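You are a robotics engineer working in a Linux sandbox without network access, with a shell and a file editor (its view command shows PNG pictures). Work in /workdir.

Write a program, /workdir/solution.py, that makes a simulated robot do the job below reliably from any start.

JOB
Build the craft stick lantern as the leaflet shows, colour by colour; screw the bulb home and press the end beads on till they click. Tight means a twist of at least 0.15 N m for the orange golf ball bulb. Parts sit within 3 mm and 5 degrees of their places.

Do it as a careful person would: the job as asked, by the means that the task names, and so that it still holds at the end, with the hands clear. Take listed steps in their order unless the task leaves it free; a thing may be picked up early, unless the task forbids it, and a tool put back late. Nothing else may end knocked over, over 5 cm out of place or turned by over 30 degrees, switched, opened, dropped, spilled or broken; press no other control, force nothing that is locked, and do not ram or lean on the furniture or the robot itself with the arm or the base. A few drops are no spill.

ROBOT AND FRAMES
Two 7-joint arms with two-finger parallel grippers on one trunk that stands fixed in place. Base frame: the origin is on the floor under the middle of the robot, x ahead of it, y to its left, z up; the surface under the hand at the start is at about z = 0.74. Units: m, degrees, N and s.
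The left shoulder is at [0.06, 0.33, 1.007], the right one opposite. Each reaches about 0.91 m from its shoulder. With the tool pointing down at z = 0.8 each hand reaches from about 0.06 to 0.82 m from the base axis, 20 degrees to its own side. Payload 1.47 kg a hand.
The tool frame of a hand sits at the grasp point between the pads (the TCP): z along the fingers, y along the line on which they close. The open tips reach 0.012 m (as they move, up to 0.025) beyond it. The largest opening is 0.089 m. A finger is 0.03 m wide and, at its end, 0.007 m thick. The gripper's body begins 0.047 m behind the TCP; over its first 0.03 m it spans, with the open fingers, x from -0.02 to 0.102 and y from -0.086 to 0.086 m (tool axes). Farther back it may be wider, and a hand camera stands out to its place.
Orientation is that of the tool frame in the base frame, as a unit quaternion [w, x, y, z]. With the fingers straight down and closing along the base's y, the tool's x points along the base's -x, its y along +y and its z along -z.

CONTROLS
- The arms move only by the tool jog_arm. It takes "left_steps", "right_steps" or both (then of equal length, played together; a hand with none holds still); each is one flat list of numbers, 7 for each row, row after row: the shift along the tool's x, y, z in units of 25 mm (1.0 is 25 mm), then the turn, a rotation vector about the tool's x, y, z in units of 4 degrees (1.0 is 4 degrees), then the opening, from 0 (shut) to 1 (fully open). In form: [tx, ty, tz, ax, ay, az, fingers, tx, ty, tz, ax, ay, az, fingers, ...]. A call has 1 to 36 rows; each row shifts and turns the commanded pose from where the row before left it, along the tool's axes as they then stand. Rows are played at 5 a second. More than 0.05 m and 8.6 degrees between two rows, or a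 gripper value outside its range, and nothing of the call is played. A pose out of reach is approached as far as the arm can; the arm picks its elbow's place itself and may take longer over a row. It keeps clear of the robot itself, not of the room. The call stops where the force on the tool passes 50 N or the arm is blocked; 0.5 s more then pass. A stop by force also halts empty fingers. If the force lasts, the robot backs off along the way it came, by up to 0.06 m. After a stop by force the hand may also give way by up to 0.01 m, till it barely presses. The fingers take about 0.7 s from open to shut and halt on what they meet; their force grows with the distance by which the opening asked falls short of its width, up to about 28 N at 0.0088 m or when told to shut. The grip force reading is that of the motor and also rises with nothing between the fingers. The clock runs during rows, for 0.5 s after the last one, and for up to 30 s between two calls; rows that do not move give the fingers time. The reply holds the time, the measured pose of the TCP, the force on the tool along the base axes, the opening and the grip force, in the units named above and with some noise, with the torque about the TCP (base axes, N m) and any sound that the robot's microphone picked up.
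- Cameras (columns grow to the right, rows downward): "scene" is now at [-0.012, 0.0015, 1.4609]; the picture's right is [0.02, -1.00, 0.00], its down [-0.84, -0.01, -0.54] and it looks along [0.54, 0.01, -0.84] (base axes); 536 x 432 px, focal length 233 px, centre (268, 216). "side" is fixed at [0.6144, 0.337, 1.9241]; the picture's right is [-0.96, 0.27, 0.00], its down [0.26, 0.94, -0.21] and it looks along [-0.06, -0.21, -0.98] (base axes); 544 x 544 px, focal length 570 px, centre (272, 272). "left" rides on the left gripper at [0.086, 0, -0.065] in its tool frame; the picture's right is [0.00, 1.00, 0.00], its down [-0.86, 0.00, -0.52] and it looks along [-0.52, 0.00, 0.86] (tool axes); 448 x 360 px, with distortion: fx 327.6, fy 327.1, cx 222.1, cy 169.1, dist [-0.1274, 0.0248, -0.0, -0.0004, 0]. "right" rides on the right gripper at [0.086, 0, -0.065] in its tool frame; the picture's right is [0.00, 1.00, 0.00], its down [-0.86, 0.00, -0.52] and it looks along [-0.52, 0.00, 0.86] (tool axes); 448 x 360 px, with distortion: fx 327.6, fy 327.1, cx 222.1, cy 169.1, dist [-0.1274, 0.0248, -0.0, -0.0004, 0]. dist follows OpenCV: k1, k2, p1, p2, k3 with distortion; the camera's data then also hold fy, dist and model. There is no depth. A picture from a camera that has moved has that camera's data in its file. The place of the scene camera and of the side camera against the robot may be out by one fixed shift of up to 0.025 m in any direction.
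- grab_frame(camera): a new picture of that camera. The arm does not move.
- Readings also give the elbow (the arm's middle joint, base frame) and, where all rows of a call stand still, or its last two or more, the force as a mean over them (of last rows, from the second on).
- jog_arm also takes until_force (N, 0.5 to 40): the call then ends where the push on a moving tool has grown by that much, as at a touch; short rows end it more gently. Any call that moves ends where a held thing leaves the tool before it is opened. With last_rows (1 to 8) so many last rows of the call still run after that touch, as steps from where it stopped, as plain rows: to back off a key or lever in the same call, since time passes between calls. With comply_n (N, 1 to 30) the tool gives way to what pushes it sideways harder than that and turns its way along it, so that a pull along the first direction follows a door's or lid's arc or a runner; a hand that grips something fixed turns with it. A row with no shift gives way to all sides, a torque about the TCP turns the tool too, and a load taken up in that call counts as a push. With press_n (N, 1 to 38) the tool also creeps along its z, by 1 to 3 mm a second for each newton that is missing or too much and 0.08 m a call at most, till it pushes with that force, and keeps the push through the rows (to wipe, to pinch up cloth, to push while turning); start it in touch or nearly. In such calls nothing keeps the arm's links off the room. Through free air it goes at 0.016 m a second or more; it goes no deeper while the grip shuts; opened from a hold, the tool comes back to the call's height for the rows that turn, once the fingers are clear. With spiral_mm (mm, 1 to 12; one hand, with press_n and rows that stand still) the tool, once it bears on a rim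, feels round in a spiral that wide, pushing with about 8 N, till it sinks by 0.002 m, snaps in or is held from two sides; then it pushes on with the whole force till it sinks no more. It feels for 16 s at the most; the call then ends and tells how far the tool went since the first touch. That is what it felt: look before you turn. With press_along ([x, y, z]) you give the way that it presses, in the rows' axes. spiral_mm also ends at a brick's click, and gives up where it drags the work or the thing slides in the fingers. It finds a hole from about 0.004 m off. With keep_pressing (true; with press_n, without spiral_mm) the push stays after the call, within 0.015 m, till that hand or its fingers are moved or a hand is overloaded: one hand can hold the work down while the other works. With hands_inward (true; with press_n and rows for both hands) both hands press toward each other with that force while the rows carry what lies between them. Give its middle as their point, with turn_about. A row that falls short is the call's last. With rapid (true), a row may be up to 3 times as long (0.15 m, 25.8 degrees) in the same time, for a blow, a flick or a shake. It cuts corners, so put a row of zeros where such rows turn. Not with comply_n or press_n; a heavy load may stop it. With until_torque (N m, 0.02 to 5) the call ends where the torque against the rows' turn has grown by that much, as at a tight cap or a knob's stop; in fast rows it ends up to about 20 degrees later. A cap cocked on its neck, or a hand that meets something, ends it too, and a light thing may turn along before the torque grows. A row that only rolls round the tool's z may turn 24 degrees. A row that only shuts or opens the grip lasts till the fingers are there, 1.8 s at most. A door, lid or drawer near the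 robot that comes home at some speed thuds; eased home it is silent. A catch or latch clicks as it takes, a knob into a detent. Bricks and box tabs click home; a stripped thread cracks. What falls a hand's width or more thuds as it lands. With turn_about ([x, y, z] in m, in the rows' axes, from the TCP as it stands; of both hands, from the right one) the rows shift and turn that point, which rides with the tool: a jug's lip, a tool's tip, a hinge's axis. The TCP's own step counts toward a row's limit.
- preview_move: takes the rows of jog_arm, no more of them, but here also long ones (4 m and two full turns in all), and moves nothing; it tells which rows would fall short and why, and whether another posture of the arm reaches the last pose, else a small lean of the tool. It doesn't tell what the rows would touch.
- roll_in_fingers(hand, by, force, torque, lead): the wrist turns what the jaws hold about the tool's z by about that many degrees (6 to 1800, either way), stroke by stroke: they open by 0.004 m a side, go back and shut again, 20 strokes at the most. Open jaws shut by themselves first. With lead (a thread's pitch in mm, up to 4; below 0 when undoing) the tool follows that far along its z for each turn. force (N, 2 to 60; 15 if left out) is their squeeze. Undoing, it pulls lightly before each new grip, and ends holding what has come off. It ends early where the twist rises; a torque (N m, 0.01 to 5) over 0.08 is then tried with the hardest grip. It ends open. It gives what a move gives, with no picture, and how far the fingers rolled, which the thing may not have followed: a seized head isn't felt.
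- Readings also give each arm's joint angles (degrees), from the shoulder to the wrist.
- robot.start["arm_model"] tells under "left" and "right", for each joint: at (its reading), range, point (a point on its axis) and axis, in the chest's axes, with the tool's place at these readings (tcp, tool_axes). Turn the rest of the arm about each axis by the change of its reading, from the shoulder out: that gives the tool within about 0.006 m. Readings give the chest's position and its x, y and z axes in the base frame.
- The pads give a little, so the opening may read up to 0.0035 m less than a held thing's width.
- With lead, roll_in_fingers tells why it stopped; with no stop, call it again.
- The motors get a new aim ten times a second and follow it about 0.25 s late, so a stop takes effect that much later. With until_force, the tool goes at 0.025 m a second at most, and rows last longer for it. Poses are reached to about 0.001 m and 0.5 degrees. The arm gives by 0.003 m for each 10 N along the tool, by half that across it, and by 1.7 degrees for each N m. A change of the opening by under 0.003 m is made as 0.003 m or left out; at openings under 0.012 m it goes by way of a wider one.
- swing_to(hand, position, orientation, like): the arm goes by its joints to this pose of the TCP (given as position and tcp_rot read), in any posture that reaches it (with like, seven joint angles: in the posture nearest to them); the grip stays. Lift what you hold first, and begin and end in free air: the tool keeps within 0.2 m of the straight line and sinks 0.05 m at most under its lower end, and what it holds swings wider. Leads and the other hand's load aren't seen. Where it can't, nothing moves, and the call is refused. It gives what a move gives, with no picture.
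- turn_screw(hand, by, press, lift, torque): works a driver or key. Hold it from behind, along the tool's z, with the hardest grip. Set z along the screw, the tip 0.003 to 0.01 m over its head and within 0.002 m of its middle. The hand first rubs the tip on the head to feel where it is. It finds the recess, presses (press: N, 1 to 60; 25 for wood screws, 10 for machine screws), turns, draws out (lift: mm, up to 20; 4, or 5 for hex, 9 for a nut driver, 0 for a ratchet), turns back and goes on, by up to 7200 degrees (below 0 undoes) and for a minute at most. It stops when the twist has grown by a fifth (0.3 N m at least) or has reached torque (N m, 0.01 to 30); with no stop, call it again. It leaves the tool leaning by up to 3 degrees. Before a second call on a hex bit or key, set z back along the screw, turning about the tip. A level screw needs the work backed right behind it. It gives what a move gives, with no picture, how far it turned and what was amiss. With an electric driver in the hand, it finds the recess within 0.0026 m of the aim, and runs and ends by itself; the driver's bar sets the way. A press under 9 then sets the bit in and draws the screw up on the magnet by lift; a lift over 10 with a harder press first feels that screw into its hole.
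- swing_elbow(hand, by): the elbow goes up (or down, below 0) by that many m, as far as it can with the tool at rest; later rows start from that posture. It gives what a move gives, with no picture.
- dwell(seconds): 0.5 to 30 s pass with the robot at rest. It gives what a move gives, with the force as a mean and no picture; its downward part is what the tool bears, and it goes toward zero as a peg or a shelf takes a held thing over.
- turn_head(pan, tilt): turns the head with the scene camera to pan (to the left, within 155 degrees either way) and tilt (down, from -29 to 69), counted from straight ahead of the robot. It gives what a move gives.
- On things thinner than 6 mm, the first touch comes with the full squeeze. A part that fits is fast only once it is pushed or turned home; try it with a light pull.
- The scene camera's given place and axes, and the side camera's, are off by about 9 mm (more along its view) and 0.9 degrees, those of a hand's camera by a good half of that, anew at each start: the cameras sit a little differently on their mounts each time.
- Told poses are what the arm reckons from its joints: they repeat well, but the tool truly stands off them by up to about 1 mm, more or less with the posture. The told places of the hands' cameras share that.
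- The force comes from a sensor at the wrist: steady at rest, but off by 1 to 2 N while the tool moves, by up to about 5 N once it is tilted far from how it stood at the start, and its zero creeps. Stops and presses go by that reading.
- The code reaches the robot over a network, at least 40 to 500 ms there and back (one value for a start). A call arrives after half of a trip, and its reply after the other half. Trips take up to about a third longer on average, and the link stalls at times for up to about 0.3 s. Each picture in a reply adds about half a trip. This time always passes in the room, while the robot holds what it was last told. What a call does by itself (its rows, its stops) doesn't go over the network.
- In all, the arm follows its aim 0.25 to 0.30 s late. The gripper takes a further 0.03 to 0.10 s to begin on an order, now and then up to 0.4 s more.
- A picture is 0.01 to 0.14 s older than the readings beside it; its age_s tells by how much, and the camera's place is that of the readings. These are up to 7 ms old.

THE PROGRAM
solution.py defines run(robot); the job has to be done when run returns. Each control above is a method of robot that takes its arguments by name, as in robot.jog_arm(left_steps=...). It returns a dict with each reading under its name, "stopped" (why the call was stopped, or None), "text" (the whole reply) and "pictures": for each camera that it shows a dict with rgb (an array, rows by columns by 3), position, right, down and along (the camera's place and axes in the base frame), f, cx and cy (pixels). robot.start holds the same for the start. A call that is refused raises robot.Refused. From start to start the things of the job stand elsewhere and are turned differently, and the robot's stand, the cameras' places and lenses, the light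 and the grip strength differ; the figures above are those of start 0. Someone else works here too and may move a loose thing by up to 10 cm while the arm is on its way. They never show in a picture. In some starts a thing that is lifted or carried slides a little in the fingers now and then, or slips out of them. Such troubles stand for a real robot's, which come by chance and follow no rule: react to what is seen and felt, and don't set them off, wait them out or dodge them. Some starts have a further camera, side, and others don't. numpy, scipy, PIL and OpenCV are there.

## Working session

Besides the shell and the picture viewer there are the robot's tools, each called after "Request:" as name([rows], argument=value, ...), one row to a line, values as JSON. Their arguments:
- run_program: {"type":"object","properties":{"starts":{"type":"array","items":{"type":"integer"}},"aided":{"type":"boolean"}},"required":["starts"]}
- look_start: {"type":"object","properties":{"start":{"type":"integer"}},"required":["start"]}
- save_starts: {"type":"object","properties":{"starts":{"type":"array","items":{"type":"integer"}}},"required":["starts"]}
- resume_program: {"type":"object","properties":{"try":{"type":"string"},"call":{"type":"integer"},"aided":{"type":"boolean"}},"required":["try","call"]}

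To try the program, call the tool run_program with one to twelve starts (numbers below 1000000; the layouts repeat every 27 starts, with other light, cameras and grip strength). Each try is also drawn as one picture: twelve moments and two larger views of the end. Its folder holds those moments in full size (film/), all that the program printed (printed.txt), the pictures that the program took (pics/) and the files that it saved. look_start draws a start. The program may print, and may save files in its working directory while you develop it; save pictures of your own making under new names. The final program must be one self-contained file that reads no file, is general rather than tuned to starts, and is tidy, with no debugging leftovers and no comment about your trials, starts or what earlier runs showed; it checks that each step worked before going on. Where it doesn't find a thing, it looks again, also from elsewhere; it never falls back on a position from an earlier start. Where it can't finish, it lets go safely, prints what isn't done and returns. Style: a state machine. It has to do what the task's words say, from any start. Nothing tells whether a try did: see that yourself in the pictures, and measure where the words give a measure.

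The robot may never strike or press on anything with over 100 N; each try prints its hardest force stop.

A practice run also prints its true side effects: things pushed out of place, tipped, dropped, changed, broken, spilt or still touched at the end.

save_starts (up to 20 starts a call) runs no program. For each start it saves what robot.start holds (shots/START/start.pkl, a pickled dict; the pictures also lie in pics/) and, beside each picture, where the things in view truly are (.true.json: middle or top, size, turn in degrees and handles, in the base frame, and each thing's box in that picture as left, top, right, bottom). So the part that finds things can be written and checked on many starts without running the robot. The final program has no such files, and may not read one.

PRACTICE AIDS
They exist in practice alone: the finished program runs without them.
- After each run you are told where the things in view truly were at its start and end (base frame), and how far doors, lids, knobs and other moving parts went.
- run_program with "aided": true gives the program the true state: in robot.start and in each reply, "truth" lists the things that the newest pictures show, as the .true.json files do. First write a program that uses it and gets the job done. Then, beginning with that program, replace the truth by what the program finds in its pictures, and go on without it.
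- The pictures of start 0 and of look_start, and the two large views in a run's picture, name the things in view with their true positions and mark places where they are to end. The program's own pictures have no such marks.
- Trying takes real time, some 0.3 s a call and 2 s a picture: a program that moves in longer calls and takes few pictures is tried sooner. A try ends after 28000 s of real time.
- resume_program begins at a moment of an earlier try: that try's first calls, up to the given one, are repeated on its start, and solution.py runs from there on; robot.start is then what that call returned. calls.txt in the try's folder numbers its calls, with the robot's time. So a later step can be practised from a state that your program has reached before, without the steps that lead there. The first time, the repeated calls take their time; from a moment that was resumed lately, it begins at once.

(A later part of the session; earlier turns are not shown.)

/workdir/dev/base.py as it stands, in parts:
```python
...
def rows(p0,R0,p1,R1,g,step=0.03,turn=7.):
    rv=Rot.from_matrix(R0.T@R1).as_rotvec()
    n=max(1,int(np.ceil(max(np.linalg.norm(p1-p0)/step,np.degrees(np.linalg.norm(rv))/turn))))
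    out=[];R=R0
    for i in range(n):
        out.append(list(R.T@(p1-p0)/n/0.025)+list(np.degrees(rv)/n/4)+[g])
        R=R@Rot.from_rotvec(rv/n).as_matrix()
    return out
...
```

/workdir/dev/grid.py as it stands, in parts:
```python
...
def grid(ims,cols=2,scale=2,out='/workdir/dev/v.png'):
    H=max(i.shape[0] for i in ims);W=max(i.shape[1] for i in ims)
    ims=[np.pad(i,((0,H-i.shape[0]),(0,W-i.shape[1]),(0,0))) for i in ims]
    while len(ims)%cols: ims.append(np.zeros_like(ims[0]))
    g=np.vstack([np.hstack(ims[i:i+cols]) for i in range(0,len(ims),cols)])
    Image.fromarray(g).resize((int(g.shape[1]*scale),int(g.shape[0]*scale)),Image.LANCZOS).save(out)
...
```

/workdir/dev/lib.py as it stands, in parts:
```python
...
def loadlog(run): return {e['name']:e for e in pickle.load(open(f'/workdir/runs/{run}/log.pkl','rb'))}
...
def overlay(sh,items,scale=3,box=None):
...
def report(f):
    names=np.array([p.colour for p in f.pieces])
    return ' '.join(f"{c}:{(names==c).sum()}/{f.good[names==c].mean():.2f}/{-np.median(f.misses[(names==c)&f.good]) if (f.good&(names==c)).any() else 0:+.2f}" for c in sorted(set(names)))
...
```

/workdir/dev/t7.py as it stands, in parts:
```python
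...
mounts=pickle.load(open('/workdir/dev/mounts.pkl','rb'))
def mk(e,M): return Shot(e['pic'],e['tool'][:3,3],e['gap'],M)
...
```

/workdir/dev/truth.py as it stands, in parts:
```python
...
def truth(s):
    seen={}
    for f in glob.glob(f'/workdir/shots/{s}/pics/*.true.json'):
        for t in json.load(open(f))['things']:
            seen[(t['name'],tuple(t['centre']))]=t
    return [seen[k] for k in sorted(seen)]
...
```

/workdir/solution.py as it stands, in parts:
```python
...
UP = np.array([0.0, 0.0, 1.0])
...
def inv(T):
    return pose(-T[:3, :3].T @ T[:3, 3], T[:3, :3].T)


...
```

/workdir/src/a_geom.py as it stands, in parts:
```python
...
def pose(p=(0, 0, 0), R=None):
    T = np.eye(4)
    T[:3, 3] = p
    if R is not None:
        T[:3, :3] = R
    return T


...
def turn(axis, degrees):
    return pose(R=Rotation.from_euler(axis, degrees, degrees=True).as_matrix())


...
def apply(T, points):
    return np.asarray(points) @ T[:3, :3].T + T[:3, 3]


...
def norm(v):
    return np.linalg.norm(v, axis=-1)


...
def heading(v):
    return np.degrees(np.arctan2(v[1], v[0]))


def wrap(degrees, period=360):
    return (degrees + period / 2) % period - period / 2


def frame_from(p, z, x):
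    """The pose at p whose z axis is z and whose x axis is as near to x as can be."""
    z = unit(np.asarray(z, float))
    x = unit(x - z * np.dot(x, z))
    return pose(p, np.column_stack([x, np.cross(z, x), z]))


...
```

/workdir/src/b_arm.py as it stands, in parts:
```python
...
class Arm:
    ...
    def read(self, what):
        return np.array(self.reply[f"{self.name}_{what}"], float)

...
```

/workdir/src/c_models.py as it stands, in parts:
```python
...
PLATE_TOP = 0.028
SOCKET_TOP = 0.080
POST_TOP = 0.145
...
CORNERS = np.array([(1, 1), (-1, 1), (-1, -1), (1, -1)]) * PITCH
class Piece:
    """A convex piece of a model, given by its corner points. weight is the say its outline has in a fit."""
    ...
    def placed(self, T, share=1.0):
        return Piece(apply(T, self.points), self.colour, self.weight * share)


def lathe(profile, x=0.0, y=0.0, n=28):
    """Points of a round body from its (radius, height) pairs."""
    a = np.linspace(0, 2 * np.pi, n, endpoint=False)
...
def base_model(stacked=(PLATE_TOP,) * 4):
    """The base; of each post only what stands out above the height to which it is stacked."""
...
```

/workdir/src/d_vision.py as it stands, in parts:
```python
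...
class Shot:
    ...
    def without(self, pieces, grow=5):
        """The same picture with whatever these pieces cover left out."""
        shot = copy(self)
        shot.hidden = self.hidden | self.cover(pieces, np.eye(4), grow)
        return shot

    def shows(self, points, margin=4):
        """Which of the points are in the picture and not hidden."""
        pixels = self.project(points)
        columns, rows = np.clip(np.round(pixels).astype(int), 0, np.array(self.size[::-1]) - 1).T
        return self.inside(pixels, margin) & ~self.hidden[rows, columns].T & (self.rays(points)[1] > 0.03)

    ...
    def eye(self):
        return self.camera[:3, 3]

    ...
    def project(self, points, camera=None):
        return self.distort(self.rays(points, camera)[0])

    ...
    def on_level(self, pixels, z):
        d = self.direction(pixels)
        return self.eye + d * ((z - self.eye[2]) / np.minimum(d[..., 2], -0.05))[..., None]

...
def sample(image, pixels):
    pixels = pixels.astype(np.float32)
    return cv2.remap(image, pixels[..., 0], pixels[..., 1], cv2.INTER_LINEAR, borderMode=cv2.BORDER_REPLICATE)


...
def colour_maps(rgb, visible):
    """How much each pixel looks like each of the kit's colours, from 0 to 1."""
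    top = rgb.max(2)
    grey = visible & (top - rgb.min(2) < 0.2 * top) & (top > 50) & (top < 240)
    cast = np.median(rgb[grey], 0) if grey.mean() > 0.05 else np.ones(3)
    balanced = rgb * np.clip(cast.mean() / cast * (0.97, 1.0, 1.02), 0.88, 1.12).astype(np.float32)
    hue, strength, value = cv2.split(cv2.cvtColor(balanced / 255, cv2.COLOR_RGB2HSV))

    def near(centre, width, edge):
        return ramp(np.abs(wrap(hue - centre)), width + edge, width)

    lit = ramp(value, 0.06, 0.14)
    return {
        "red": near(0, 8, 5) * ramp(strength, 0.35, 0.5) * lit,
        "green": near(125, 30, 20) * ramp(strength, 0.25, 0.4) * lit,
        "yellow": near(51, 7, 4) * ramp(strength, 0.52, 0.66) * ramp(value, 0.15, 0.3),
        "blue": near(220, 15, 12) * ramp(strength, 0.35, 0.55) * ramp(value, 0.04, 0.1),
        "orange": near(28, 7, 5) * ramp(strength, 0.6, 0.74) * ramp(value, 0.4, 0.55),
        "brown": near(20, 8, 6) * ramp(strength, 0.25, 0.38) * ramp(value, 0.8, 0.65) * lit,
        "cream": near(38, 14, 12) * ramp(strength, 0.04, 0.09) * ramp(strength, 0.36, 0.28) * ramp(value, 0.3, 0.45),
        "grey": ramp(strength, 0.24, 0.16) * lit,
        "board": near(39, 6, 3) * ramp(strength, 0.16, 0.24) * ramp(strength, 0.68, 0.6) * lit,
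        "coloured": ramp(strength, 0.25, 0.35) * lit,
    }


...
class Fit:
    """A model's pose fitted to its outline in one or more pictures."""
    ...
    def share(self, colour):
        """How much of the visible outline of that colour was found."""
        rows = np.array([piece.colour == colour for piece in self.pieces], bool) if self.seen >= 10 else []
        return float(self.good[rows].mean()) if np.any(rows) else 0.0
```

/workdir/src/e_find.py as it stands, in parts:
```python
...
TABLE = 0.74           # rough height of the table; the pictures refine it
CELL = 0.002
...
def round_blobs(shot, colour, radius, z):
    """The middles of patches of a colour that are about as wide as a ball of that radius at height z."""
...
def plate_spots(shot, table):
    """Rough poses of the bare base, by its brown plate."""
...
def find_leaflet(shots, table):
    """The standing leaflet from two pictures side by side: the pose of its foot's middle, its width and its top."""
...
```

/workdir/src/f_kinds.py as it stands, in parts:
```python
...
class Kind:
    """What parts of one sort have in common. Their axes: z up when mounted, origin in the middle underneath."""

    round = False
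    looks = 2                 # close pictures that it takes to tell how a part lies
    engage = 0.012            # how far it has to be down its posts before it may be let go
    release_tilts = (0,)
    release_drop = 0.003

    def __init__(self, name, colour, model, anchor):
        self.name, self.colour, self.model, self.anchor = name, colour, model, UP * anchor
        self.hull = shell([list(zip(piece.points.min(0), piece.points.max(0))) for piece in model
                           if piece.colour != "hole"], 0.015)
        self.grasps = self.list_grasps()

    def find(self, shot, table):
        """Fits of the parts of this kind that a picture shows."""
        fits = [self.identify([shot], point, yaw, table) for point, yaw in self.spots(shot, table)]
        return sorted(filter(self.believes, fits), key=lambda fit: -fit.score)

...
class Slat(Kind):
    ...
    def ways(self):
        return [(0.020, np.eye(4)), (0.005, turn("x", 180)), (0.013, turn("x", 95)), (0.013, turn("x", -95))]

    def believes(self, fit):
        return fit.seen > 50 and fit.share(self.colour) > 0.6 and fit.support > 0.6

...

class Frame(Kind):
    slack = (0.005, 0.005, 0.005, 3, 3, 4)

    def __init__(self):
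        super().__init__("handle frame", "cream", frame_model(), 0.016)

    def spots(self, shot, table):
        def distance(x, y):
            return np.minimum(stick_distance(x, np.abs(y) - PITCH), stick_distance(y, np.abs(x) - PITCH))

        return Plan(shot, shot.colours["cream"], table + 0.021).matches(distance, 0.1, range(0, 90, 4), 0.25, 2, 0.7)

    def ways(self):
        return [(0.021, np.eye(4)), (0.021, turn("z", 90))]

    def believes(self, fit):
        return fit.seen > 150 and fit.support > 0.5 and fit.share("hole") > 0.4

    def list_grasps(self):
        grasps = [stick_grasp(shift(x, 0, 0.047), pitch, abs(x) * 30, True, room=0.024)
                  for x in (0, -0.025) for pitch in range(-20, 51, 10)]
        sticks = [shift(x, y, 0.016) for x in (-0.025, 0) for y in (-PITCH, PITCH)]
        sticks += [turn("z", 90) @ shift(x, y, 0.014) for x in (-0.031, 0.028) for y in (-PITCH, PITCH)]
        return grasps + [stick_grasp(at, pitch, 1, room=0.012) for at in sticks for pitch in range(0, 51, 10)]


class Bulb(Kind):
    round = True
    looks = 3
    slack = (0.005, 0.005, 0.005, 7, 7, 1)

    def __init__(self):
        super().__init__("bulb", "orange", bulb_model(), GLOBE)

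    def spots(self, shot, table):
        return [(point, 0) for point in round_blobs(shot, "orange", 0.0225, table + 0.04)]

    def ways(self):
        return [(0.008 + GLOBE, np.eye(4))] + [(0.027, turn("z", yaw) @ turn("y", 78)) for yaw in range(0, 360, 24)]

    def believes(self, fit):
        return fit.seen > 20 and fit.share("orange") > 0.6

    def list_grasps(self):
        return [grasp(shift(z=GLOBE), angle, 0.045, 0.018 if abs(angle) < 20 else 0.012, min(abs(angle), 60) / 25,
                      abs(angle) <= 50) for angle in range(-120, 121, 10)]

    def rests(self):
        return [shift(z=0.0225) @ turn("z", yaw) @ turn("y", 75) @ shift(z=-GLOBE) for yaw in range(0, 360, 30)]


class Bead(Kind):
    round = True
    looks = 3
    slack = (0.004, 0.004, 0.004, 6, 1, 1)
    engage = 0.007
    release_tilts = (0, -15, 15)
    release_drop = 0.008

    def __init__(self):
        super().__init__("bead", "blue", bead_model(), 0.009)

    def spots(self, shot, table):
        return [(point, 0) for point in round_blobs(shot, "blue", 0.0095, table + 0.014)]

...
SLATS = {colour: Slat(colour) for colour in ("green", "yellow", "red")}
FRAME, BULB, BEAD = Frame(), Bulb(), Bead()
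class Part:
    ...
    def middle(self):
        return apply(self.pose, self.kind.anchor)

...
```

View /workdir/dev/v.png

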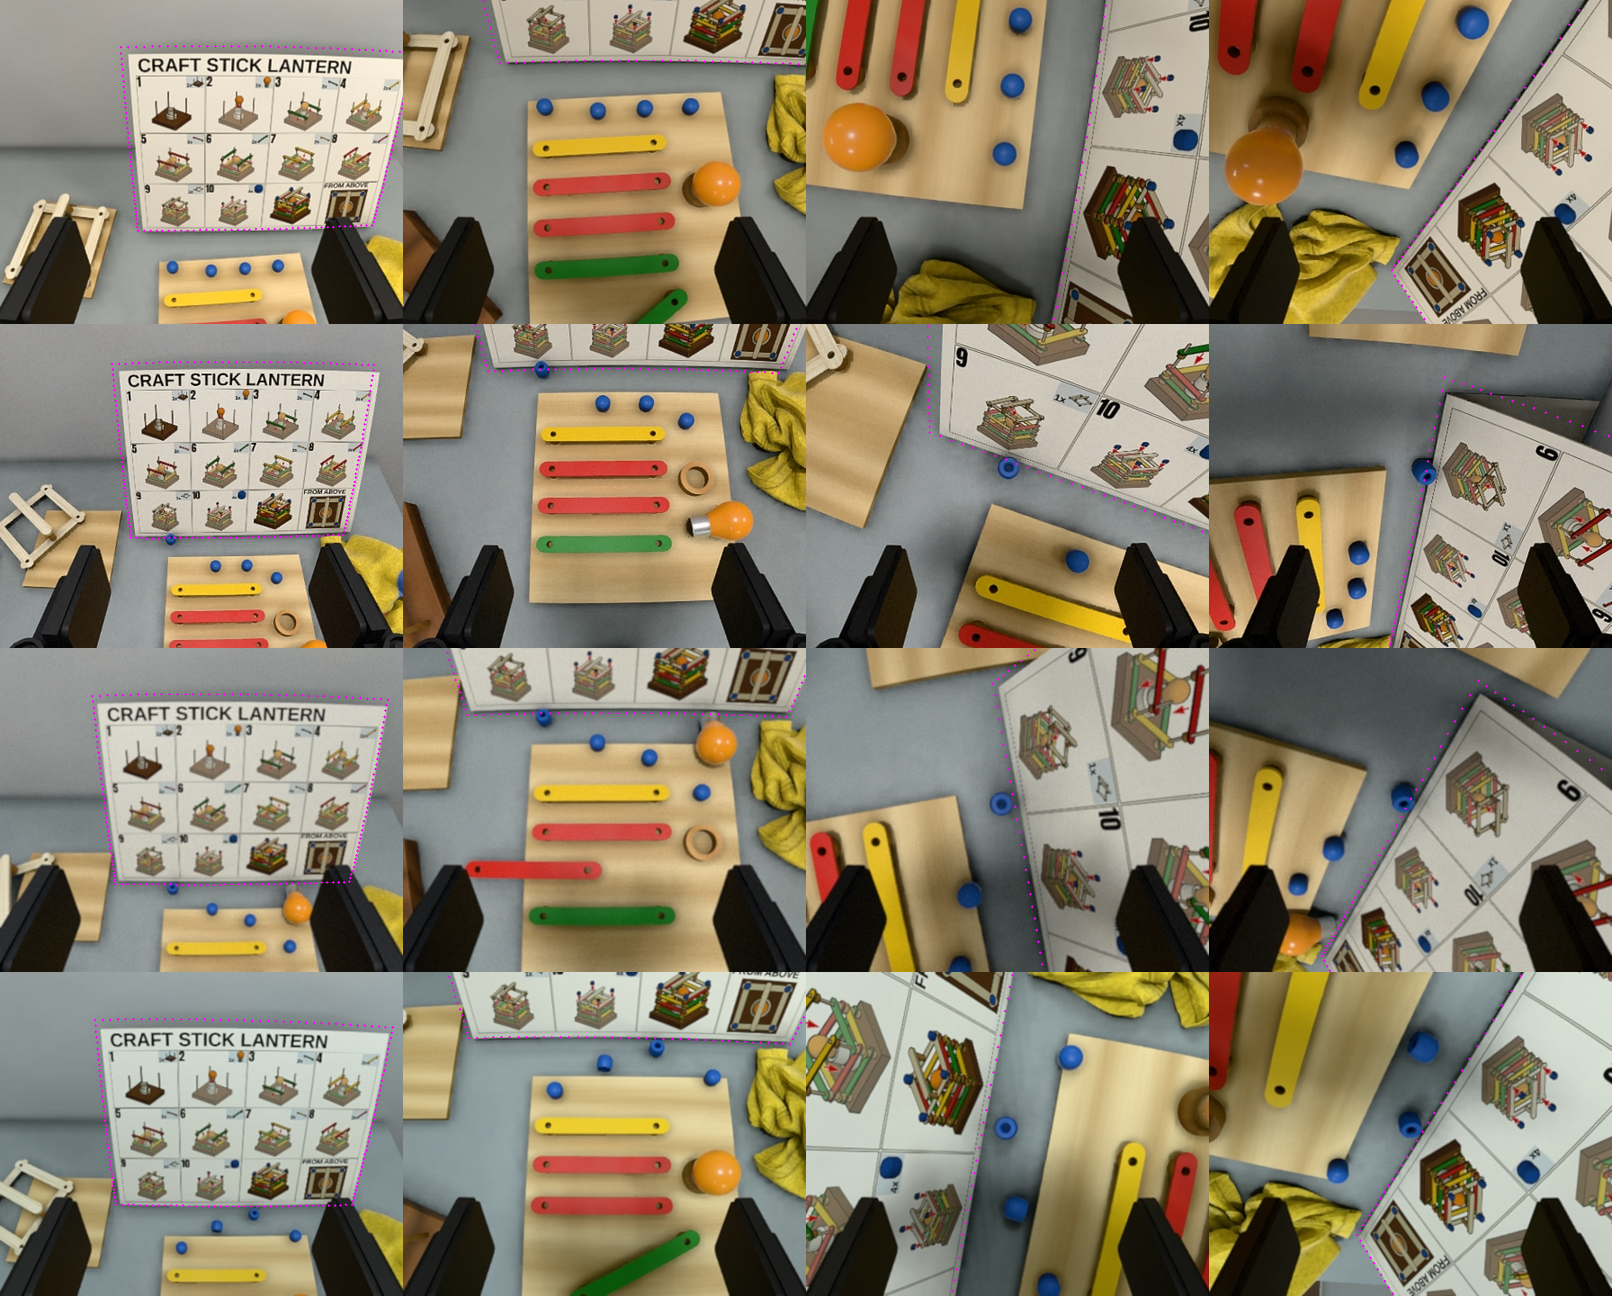

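```bash
cd /workdir && cat > src/g_world.py <<'E'


# ---------------------------------------------------------------- what is where

BOARD = 0.008          # thickness of the boards that the parts lie on
ORIGIN, GRID = np.array([0.1, -0.8]), (550, 800)
CELLS = ORIGIN + CELL * np.moveaxis(np.indices(GRID), 0, -1)
KINDS = (*SLATS.values(), FRAME, BULB, BEAD)


def disc(radius):
    size = 2 * int(round(radius / CELL)) + 1
    return cv2.getStructuringElement(cv2.MORPH_ELLIPSE, (size, size))


class World:
    """All that the pictures have told: the ground, the leaflet, the loose parts and the lantern."""

    def __init__(self):
        self.table = TABLE
        self.leaflet = None
        self.base = None
        self.built = []           # in the base's axes
        self.parts = []
        self.bumps = []           # pieces that stand for things which were felt but not seen
        self.votes = np.zeros((3, *GRID), np.float32)    # bare table, board, something else

    def lantern(self):
        """The lantern as built so far, in the base's axes."""
        pieces = [piece for part in self.built for piece in part.pieces(0.2)
                  if piece.colour not in ("hole", "metal", "black")]
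        stacked = [max([PLATE_TOP] + [piece.points[:, 2].max() for piece in pieces if piece.spans(corner)])
                   for corner in CORNERS]
        return base_model(stacked) + pieces

    def lantern_in_place(self):
        return [] if self.base is None else [piece.placed(self.base) for piece in self.lantern()]

    def fit_base(self, shots, guess, slack=0.003, reaches=(6, 4, 3, 2.5, 2)):
        """The lantern fitted from a guess, or None if its posts don't show there."""
        level = pose((*guess[:2, 3], self.table)) @ turn("z", heading(guess[:3, 0]))
        fit = Fit(shots, self.lantern(), level, (slack, slack, 0.001, 0.1, 0.1, 600 * slack), reaches)
        posts = sum(piece.colour == "post" for piece in fit.pieces) if fit.seen >= 10 else 0
        return fit if fit.support > 0.45 and (fit.share("post") > 0.5 or posts < 12) else None

    def find_base(self, shot):
        """Looks for the lantern anywhere in a picture."""
        guesses = plate_spots(shot, self.table)
        if self.built:
            globe = self.table + self.built[0].middle[2]
            guesses += [pose(point) @ turn("z", yaw) for point in round_blobs(shot, "orange", 0.0225, globe)
                        for yaw in range(0, 90, 9)]
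        if self.base is not None:
            turns = [wrap(heading(T[:3, 0]) - heading(self.base[:3, 0]), 90) for T in guesses]
            guesses = [self.base] + [pose(T[:3, 3], self.base[:3, :3]) @ turn("z", a) for T, a in zip(guesses, turns)]
        fits = [self.fit_base([shot], T, 0.008, (10, 7, 5, 3, 2.5, 2)) for T in guesses]
        return max((fit for fit in fits if fit and fit.seen > 150), key=lambda fit: fit.score, default=None)

    def behind_leaflet(self, points):
        sheet, width, _ = self.leaflet
        foot = frame_from(sheet[:3, 3], UP, sheet[:3, 0])
        local = apply(inv(foot), points)
        return np.where(np.abs(local[..., 0]) < width / 2, local[..., 1], -1)

    def observe(self, shot):
        """Brings the loose parts and the ground up to date with a picture."""
        shot = shot.without(self.lantern_in_place(), 9)
        for part in list(self.parts):
            if shot.shows(apply(part.pose, part.kind.hull)).mean() > 0.8:
                fit = Fit([shot], part.kind.model, part.pose, part.kind.slack)
                if part.kind.believes(fit):
                    part.pose = fit.pose
                else:
                    self.parts.remove(part)
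        for kind in KINDS:
            if sum(part.kind is kind for part in self.built) < kind.count:
                for fit in kind.find(shot.without(self.loose_pieces()), self.table):
                    self.add(Part(kind, fit.pose))
        self.paint(shot.without(self.loose_pieces()))

    def loose_pieces(self):
        return [piece for part in self.parts for piece in part.pieces()]

    def add(self, part):
        same = any(other.kind is part.kind and norm(other.middle - part.middle) < 0.012 for other in self.parts)
        printed = self.leaflet and self.behind_leaflet(part.middle) > 0.005
        if not same and not printed and -0.01 < part.middle[2] - self.table < 0.09:
            self.parts.append(part)

    def paint(self, shot):
        low, high = (np.clip((shot.eye[:2] + d - ORIGIN) / CELL, 0, GRID).astype(int) for d in (-0.36, 0.36))
        box = np.s_[low[0]:high[0], low[1]:high[1]]
        points = np.dstack([CELLS[box], np.full(CELLS[box].shape[:2], self.table + BOARD)])
        seen, pixels = shot.shows(points), shot.project(points)
        weight = seen * (shot.eye[2] - self.table) ** 2 / norm(points - shot.eye) ** 4
        colours = shot.colours
        for votes, image in zip(self.votes, (colours["grey"], colours["board"],
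                                             colours["coloured"] * (1 - colours["board"]))):
            votes[box] = votes[box] * (1 - 0.3 * seen) + weight * sample(image.astype(np.float32), pixels)


class Terrain:
    """The world as a map of heights."""

    def __init__(self, world):
        self.table = world.table
        votes = np.stack([cv2.blur(layer, (3, 3)) for layer in world.votes])
        self.seen = votes.sum(0) > 0.5
        other = self.seen & (votes.argmax(0) == 2)
        self.other = cv2.morphologyEx(other.astype(np.uint8), cv2.MORPH_OPEN, disc(0.002)) > 0
        nearest = ndimage.distance_transform_edt(~self.seen | other, return_distances=False, return_indices=True)
        board = (votes[1] > votes[0])[tuple(nearest)].astype(np.uint8)
        self.board = cv2.morphologyEx(board, cv2.MORPH_OPEN, disc(0.012)) > 0
        self.floor = (self.table + BOARD * self.board).astype(np.float32)
        self.height = self.floor.copy()
        for piece in sorted(world.loose_pieces() + world.lantern_in_place() + world.bumps,
                            key=lambda piece: piece.points[:, 2].max()):
            outline = cv2.convexHull(np.round((piece.points[:, 1::-1] - ORIGIN[::-1]) / CELL * 16).astype(np.int32))
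            cv2.fillConvexPoly(self.height, outline, float(piece.points[:, 2].max()), shift=4)
        if world.leaflet:
            sheet, _, top = world.leaflet
            depth = world.behind_leaflet(np.dstack([CELLS, self.floor]))
            slope = np.minimum(depth / norm(sheet[:2, 1]), top) * sheet[2, 1]
            self.height = np.maximum(self.height, self.table + slope.astype(np.float32))
        self.height = np.maximum(self.height, self.floor)
        self.doubt = cv2.dilate(self.other.astype(np.float32), disc(0.004)) * (self.table + 0.045)
        self.maps = {}

    def grown(self, margin):
        if margin not in self.maps:
            self.maps[margin] = cv2.dilate(self.height, disc(margin))
        return self.maps[margin]

    @staticmethod
    def under(heights, points):
        """How far under a map's surface the points are."""
        cells = np.clip(np.rint((points[..., :2] - ORIGIN.astype(np.float32)) / CELL).astype(np.int32), 0,
                        np.array(GRID, np.int32) - 1)
        return heights[cells[..., 0], cells[..., 1]] - points[..., 2]

    def sunk(self, points, margin):
        """How far each cloud of points has to rise to be clear of things that are wider by the margin."""
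        return self.under(self.grown(margin), points).max(-1)

    def benches(self, radius, shoulders):
        """Free and level places to put a part down, within easy reach."""
        edge = cv2.morphologyEx(self.board.astype(np.uint8), cv2.MORPH_GRADIENT, disc(0.002)) > 0
        room = ndimage.distance_transform_edt(self.seen & ~self.other & ~edge & (self.height <= self.floor)) * CELL
        near_work = ndimage.distance_transform_edt(~self.board) * CELL < 0.13
        off = [np.abs(norm(CELLS - shoulder[:2]) - 0.56) for shoulder in shoulders]
        spots = []
        for awkward in off + off + [np.maximum(*off)]:
            merit = np.where(near_work & (room > radius), np.minimum(room, 0.11) - 0.5 * awkward, -np.inf)
            for spot in spots:
                merit[norm(CELLS - spot[:2]) < 0.07] = -np.inf
            cell = np.unravel_index(merit.argmax(), GRID)
            if np.isfinite(merit[cell]):
                spots.append(np.append(CELLS[cell], self.floor[cell]))
        return spots
E
python - <<'E'
s=open('/workdir/src/c_models.py').read()
s=s.replace('''        return Piece(apply(T, self.points), self.colour, self.weight * share)
''','''        return Piece(apply(T, self.points), self.colour, self.weight * share)

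    def spans(self, xy):
        return np.all((self.points[:, :2].min(0) < xy) & (xy < self.points[:, :2].max(0)))
''')
open('/workdir/src/c_models.py','w').write(s)
s=open('/workdir/src/f_kinds.py').read()
s=s.replace('''    round = False
    looks = 2                 # close pictures that it takes to tell how a part lies
    engage = 0.012            # how far it has to be down its posts before it may be let go
''','''    round = False
    count = 4
    looks = 2                 # close pictures that it takes to tell how a part lies
    mouth = POST_TOP          # the height over the base's foot at which it meets what it goes on
    engage = 0.020            # how far beyond that it has to be before it may be let go
''')
s=s.replace('''class Frame(Kind):
''','''class Frame(Kind):
    count = 1
''')
s=s.replace('''    round = True
    looks = 3
    slack = (0.005, 0.005, 0.005, 7, 7, 1)
''','''    round = True
    count = 1
    looks = 3
    mouth = SOCKET_TOP
    engage = 0.014
    slack = (0.005, 0.005, 0.005, 7, 7, 1)
''')
s=s.replace('''    slack = (0.004, 0.004, 0.004, 6, 1, 1)
    engage = 0.007
''','''    engage = 0.006
    slack = (0.004, 0.004, 0.004, 6, 1, 1)
''')
open('/workdir/src/f_kinds.py','w').write(s)
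E
cat > dev/t12.py <<'E'
exec(open('/workdir/dev/t7.py').read().split("if __name__")[0])
import time
def world_from(s,verbose=True):
    L=loadlog(f'015_start{s}'); S={k:mk(e,mounts[s,e['hand']]) for k,e in L.items()}
    w=World(); w.leaflet=find_leaflet([S['leaf0'],S['leaf1']],0.74)
    w.base=w.find_base(S['rightbase']).pose
    t0=time.time()
    for k in S:
        if k[-1] in '0123' and k[:-1] in ('left','right') or k in('rightbase','rightframe'): w.observe(S[k])
    if verbose: print(s,'observe',round(time.time()-t0,1),[(p.kind.name[:3],round(p.pose[2,2],1)) for p in w.parts if p.kind.name[-4:]!='slat' or p.pose[2,2]<0.95],len(w.parts))
    return w
def show(t,spots=()):
    h=np.clip((t.height-0.73)/0.06,0,1)*255
    im=np.dstack([h]*3).astype(np.uint8); im[t.other]=(255,0,0); im[~t.seen&(t.height<=t.floor),2]=120
    for p in spots: cv2.circle(im,tuple(((p[:2]-ORIGIN)/CELL).astype(int)[::-1]),4,(0,255,0),-1)
    return im[::-1,::-1][80:470,40:-20].copy()
if __name__=='__main__':
    ims=[]
    for s in (1,9,23,26):
        w=world_from(s); t0=time.time(); t=Terrain(w); t1=time.time(); sp=t.benches(0.05,[np.array([0.06,0.33,1]),np.array([0.06,-0.33,1])]); print(t1-t0,time.time()-t1)
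        pickle.dump(w,open(f'/workdir/dev/world{s}.pkl','wb'))
        ims.append(show(t,sp))
    grid(ims,2,1.1)
E
python dev/t12.py
```

```text
1 observe 12.7 [('bul', np.float64(1.0)), ('bea', np.float64(1.0)), ('bea', np.float64(1.0)), ('bea', np.float64(1.0)), ('bea', np.float64(1.0)), ('yel', np.float64(-1.0)), ('han', np.float64(1.0))] 18
0.03094315528869629 0.0504755973815918
9 observe 13.4 [('bul', np.float64(0.2)), ('bea', np.float64(1.0)), ('bea', np.float64(1.0)), ('bea', np.float64(1.0)), ('bea', np.float64(-1.0)), ('han', np.float64(1.0))] 18
0.03244924545288086 0.04906153678894043
23 observe 12.4 [('han', np.float64(1.0)), ('bul', np.float64(0.2)), ('bea', np.float64(1.0)), ('bea', np.float64(1.0)), ('bea', np.float64(1.0)), ('bea', np.float64(1.0)), ('yel', np.float64(-1.0))] 19
0.03948974609375 0.06200361251831055
26 observe 12.9 [('bul', np.float64(1.0)), ('bea', np.float64(1.0)), ('bea', np.float64(1.0)), ('bea', np.float64(-0.0)), ('bea', np.float64(-1.0)), ('han', np.float64(1.0))] 18
0.034006357192993164 0.056278228759765625
```

View /workdir/dev/v.png

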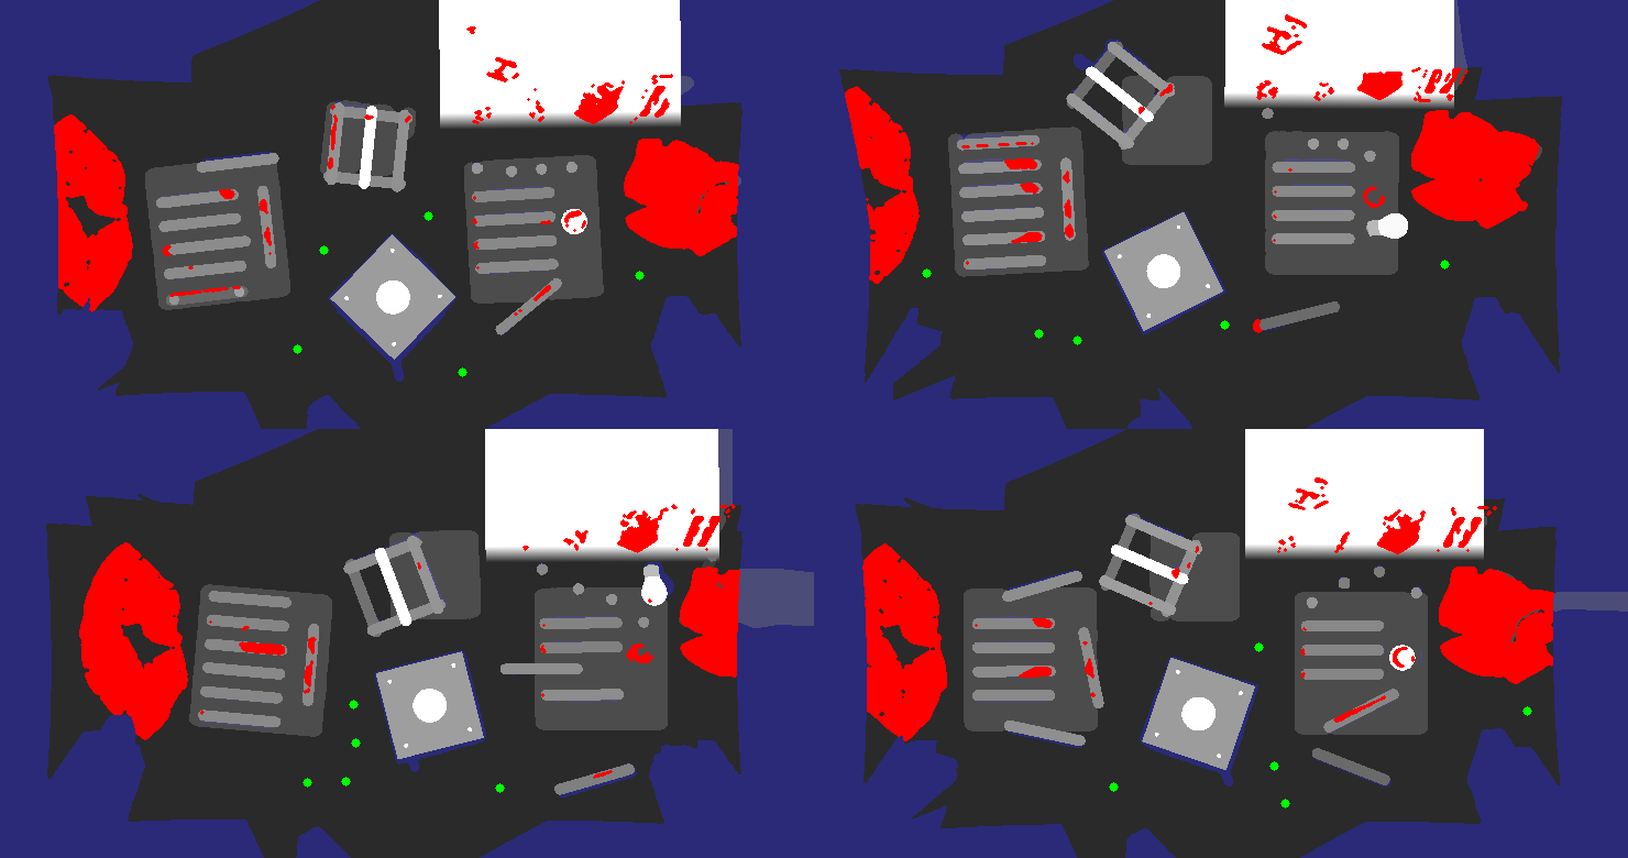

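```bash
cd /workdir && cat > dev/t13.py <<'E'
exec(open('/workdir/dev/t7.py').read().split("if __name__")[0])
ims=[]; rows=[]
for run,s in [('015',1),('015',23),('015',9),('015',26),('007',5)]:
    L=loadlog(f'{run}_start{s}')
    tr=[t for t in truth(s) if 'slat' in t['name']]
    for k,e in L.items():
        if run=='015' and not (k[:-1] in ('left','right') or k.endswith('frame')): continue
        sh=mk(e,mounts.get((s,e['hand']),np.eye(4)))
        for kind in SLATS.values():
            for p,yaw in kind.spots(sh,0.74):
                t=min(tr,key=lambda t:norm(np.array(t['centre'][:2])-p[:2])); real=norm(np.array(t['centre'][:2])-p[:2])<0.025 and kind.colour in t['name']
                ray=sh.project(p)
                fits=[Fit([sh],kind.model,pose(sh.on_level(ray,0.74+h))@turn('z',yaw)@w@pose(-kind.anchor),kind.slack) for h,w in kind.ways()]
                b=int(np.argmax([f.score for f in fits])); f=fits[b]
                right=real and ((b==0)==(t['tilt']<45))
                if kind.believes(f) and (not right or b):
                    print(s,k,kind.colour,real,t['tilt'],b,[round(x.score,2) for x in fits],report(f),'|',report(fits[0]))
                    ims.append(overlay(sh,[(kind.model,f.pose)],2,130)); 
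                if right: rows.append((f.score,f.share(kind.colour),f.share('hole'),f.support))
print(np.percentile(rows,[0,2,10,50],axis=0),len(rows))
grid(ims[:14],7,1)
E
python dev/t13.py
```

```text
1 left2 yellow True 0 3 [0.43, 0.31, 0.27, 0.46] foot:16/0.00/+0.00 hole:24/0.83/-0.08 yellow:98/0.95/-0.01 | foot:17/0.65/+0.89 hole:24/1.00/-0.48 yellow:98/0.86/-0.24
1 leftframe yellow True 0 1 [0.34, 0.35, 0.11, 0.13] foot:17/0.29/+0.44 hole:12/0.75/+0.05 yellow:42/0.79/+0.14 | hole:12/0.58/+0.59 yellow:48/0.67/-0.16
23 right2 yellow False 0 1 [0.15, 0.18, 0.16, 0.14] foot:18/0.83/+0.03 hole:12/0.33/+0.18 yellow:45/0.64/-0.25 | foot:9/0.22/+0.86 hole:12/0.92/-0.21 yellow:57/0.37/+0.03
9 rightframe yellow True 0 1 [0.29, 0.34, 0.26, 0.19] foot:16/0.69/+0.44 hole:12/0.92/-0.17 yellow:35/0.83/-0.16 | foot:2/0.00/+0.00 hole:12/0.83/-0.37 yellow:46/0.74/-0.20
9 left2 yellow True 0 3 [0.47, 0.34, 0.22, 0.49] foot:16/0.06/-0.27 hole:24/0.92/-0.16 yellow:93/0.98/-0.12 | foot:16/0.75/+0.72 hole:24/1.00/-0.45 yellow:93/1.00/-0.14
26 right3 green True 0 2 [0.27, 0.32, 0.33, 0.29] foot:10/0.10/-1.00 green:80/0.85/+0.20 hole:12/0.25/+0.00 | foot:9/0.22/-0.00 green:80/0.84/-0.47 hole:12/0.33/+0.04Traceback (most recent call last):
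  File "/workdir/dev/t13.py", line 8, in <module>
    sh=mk(e,mounts.get((s,e['hand']),np.eye(4)))
                          ~^^^^^^^^
KeyError: 'hand'
```

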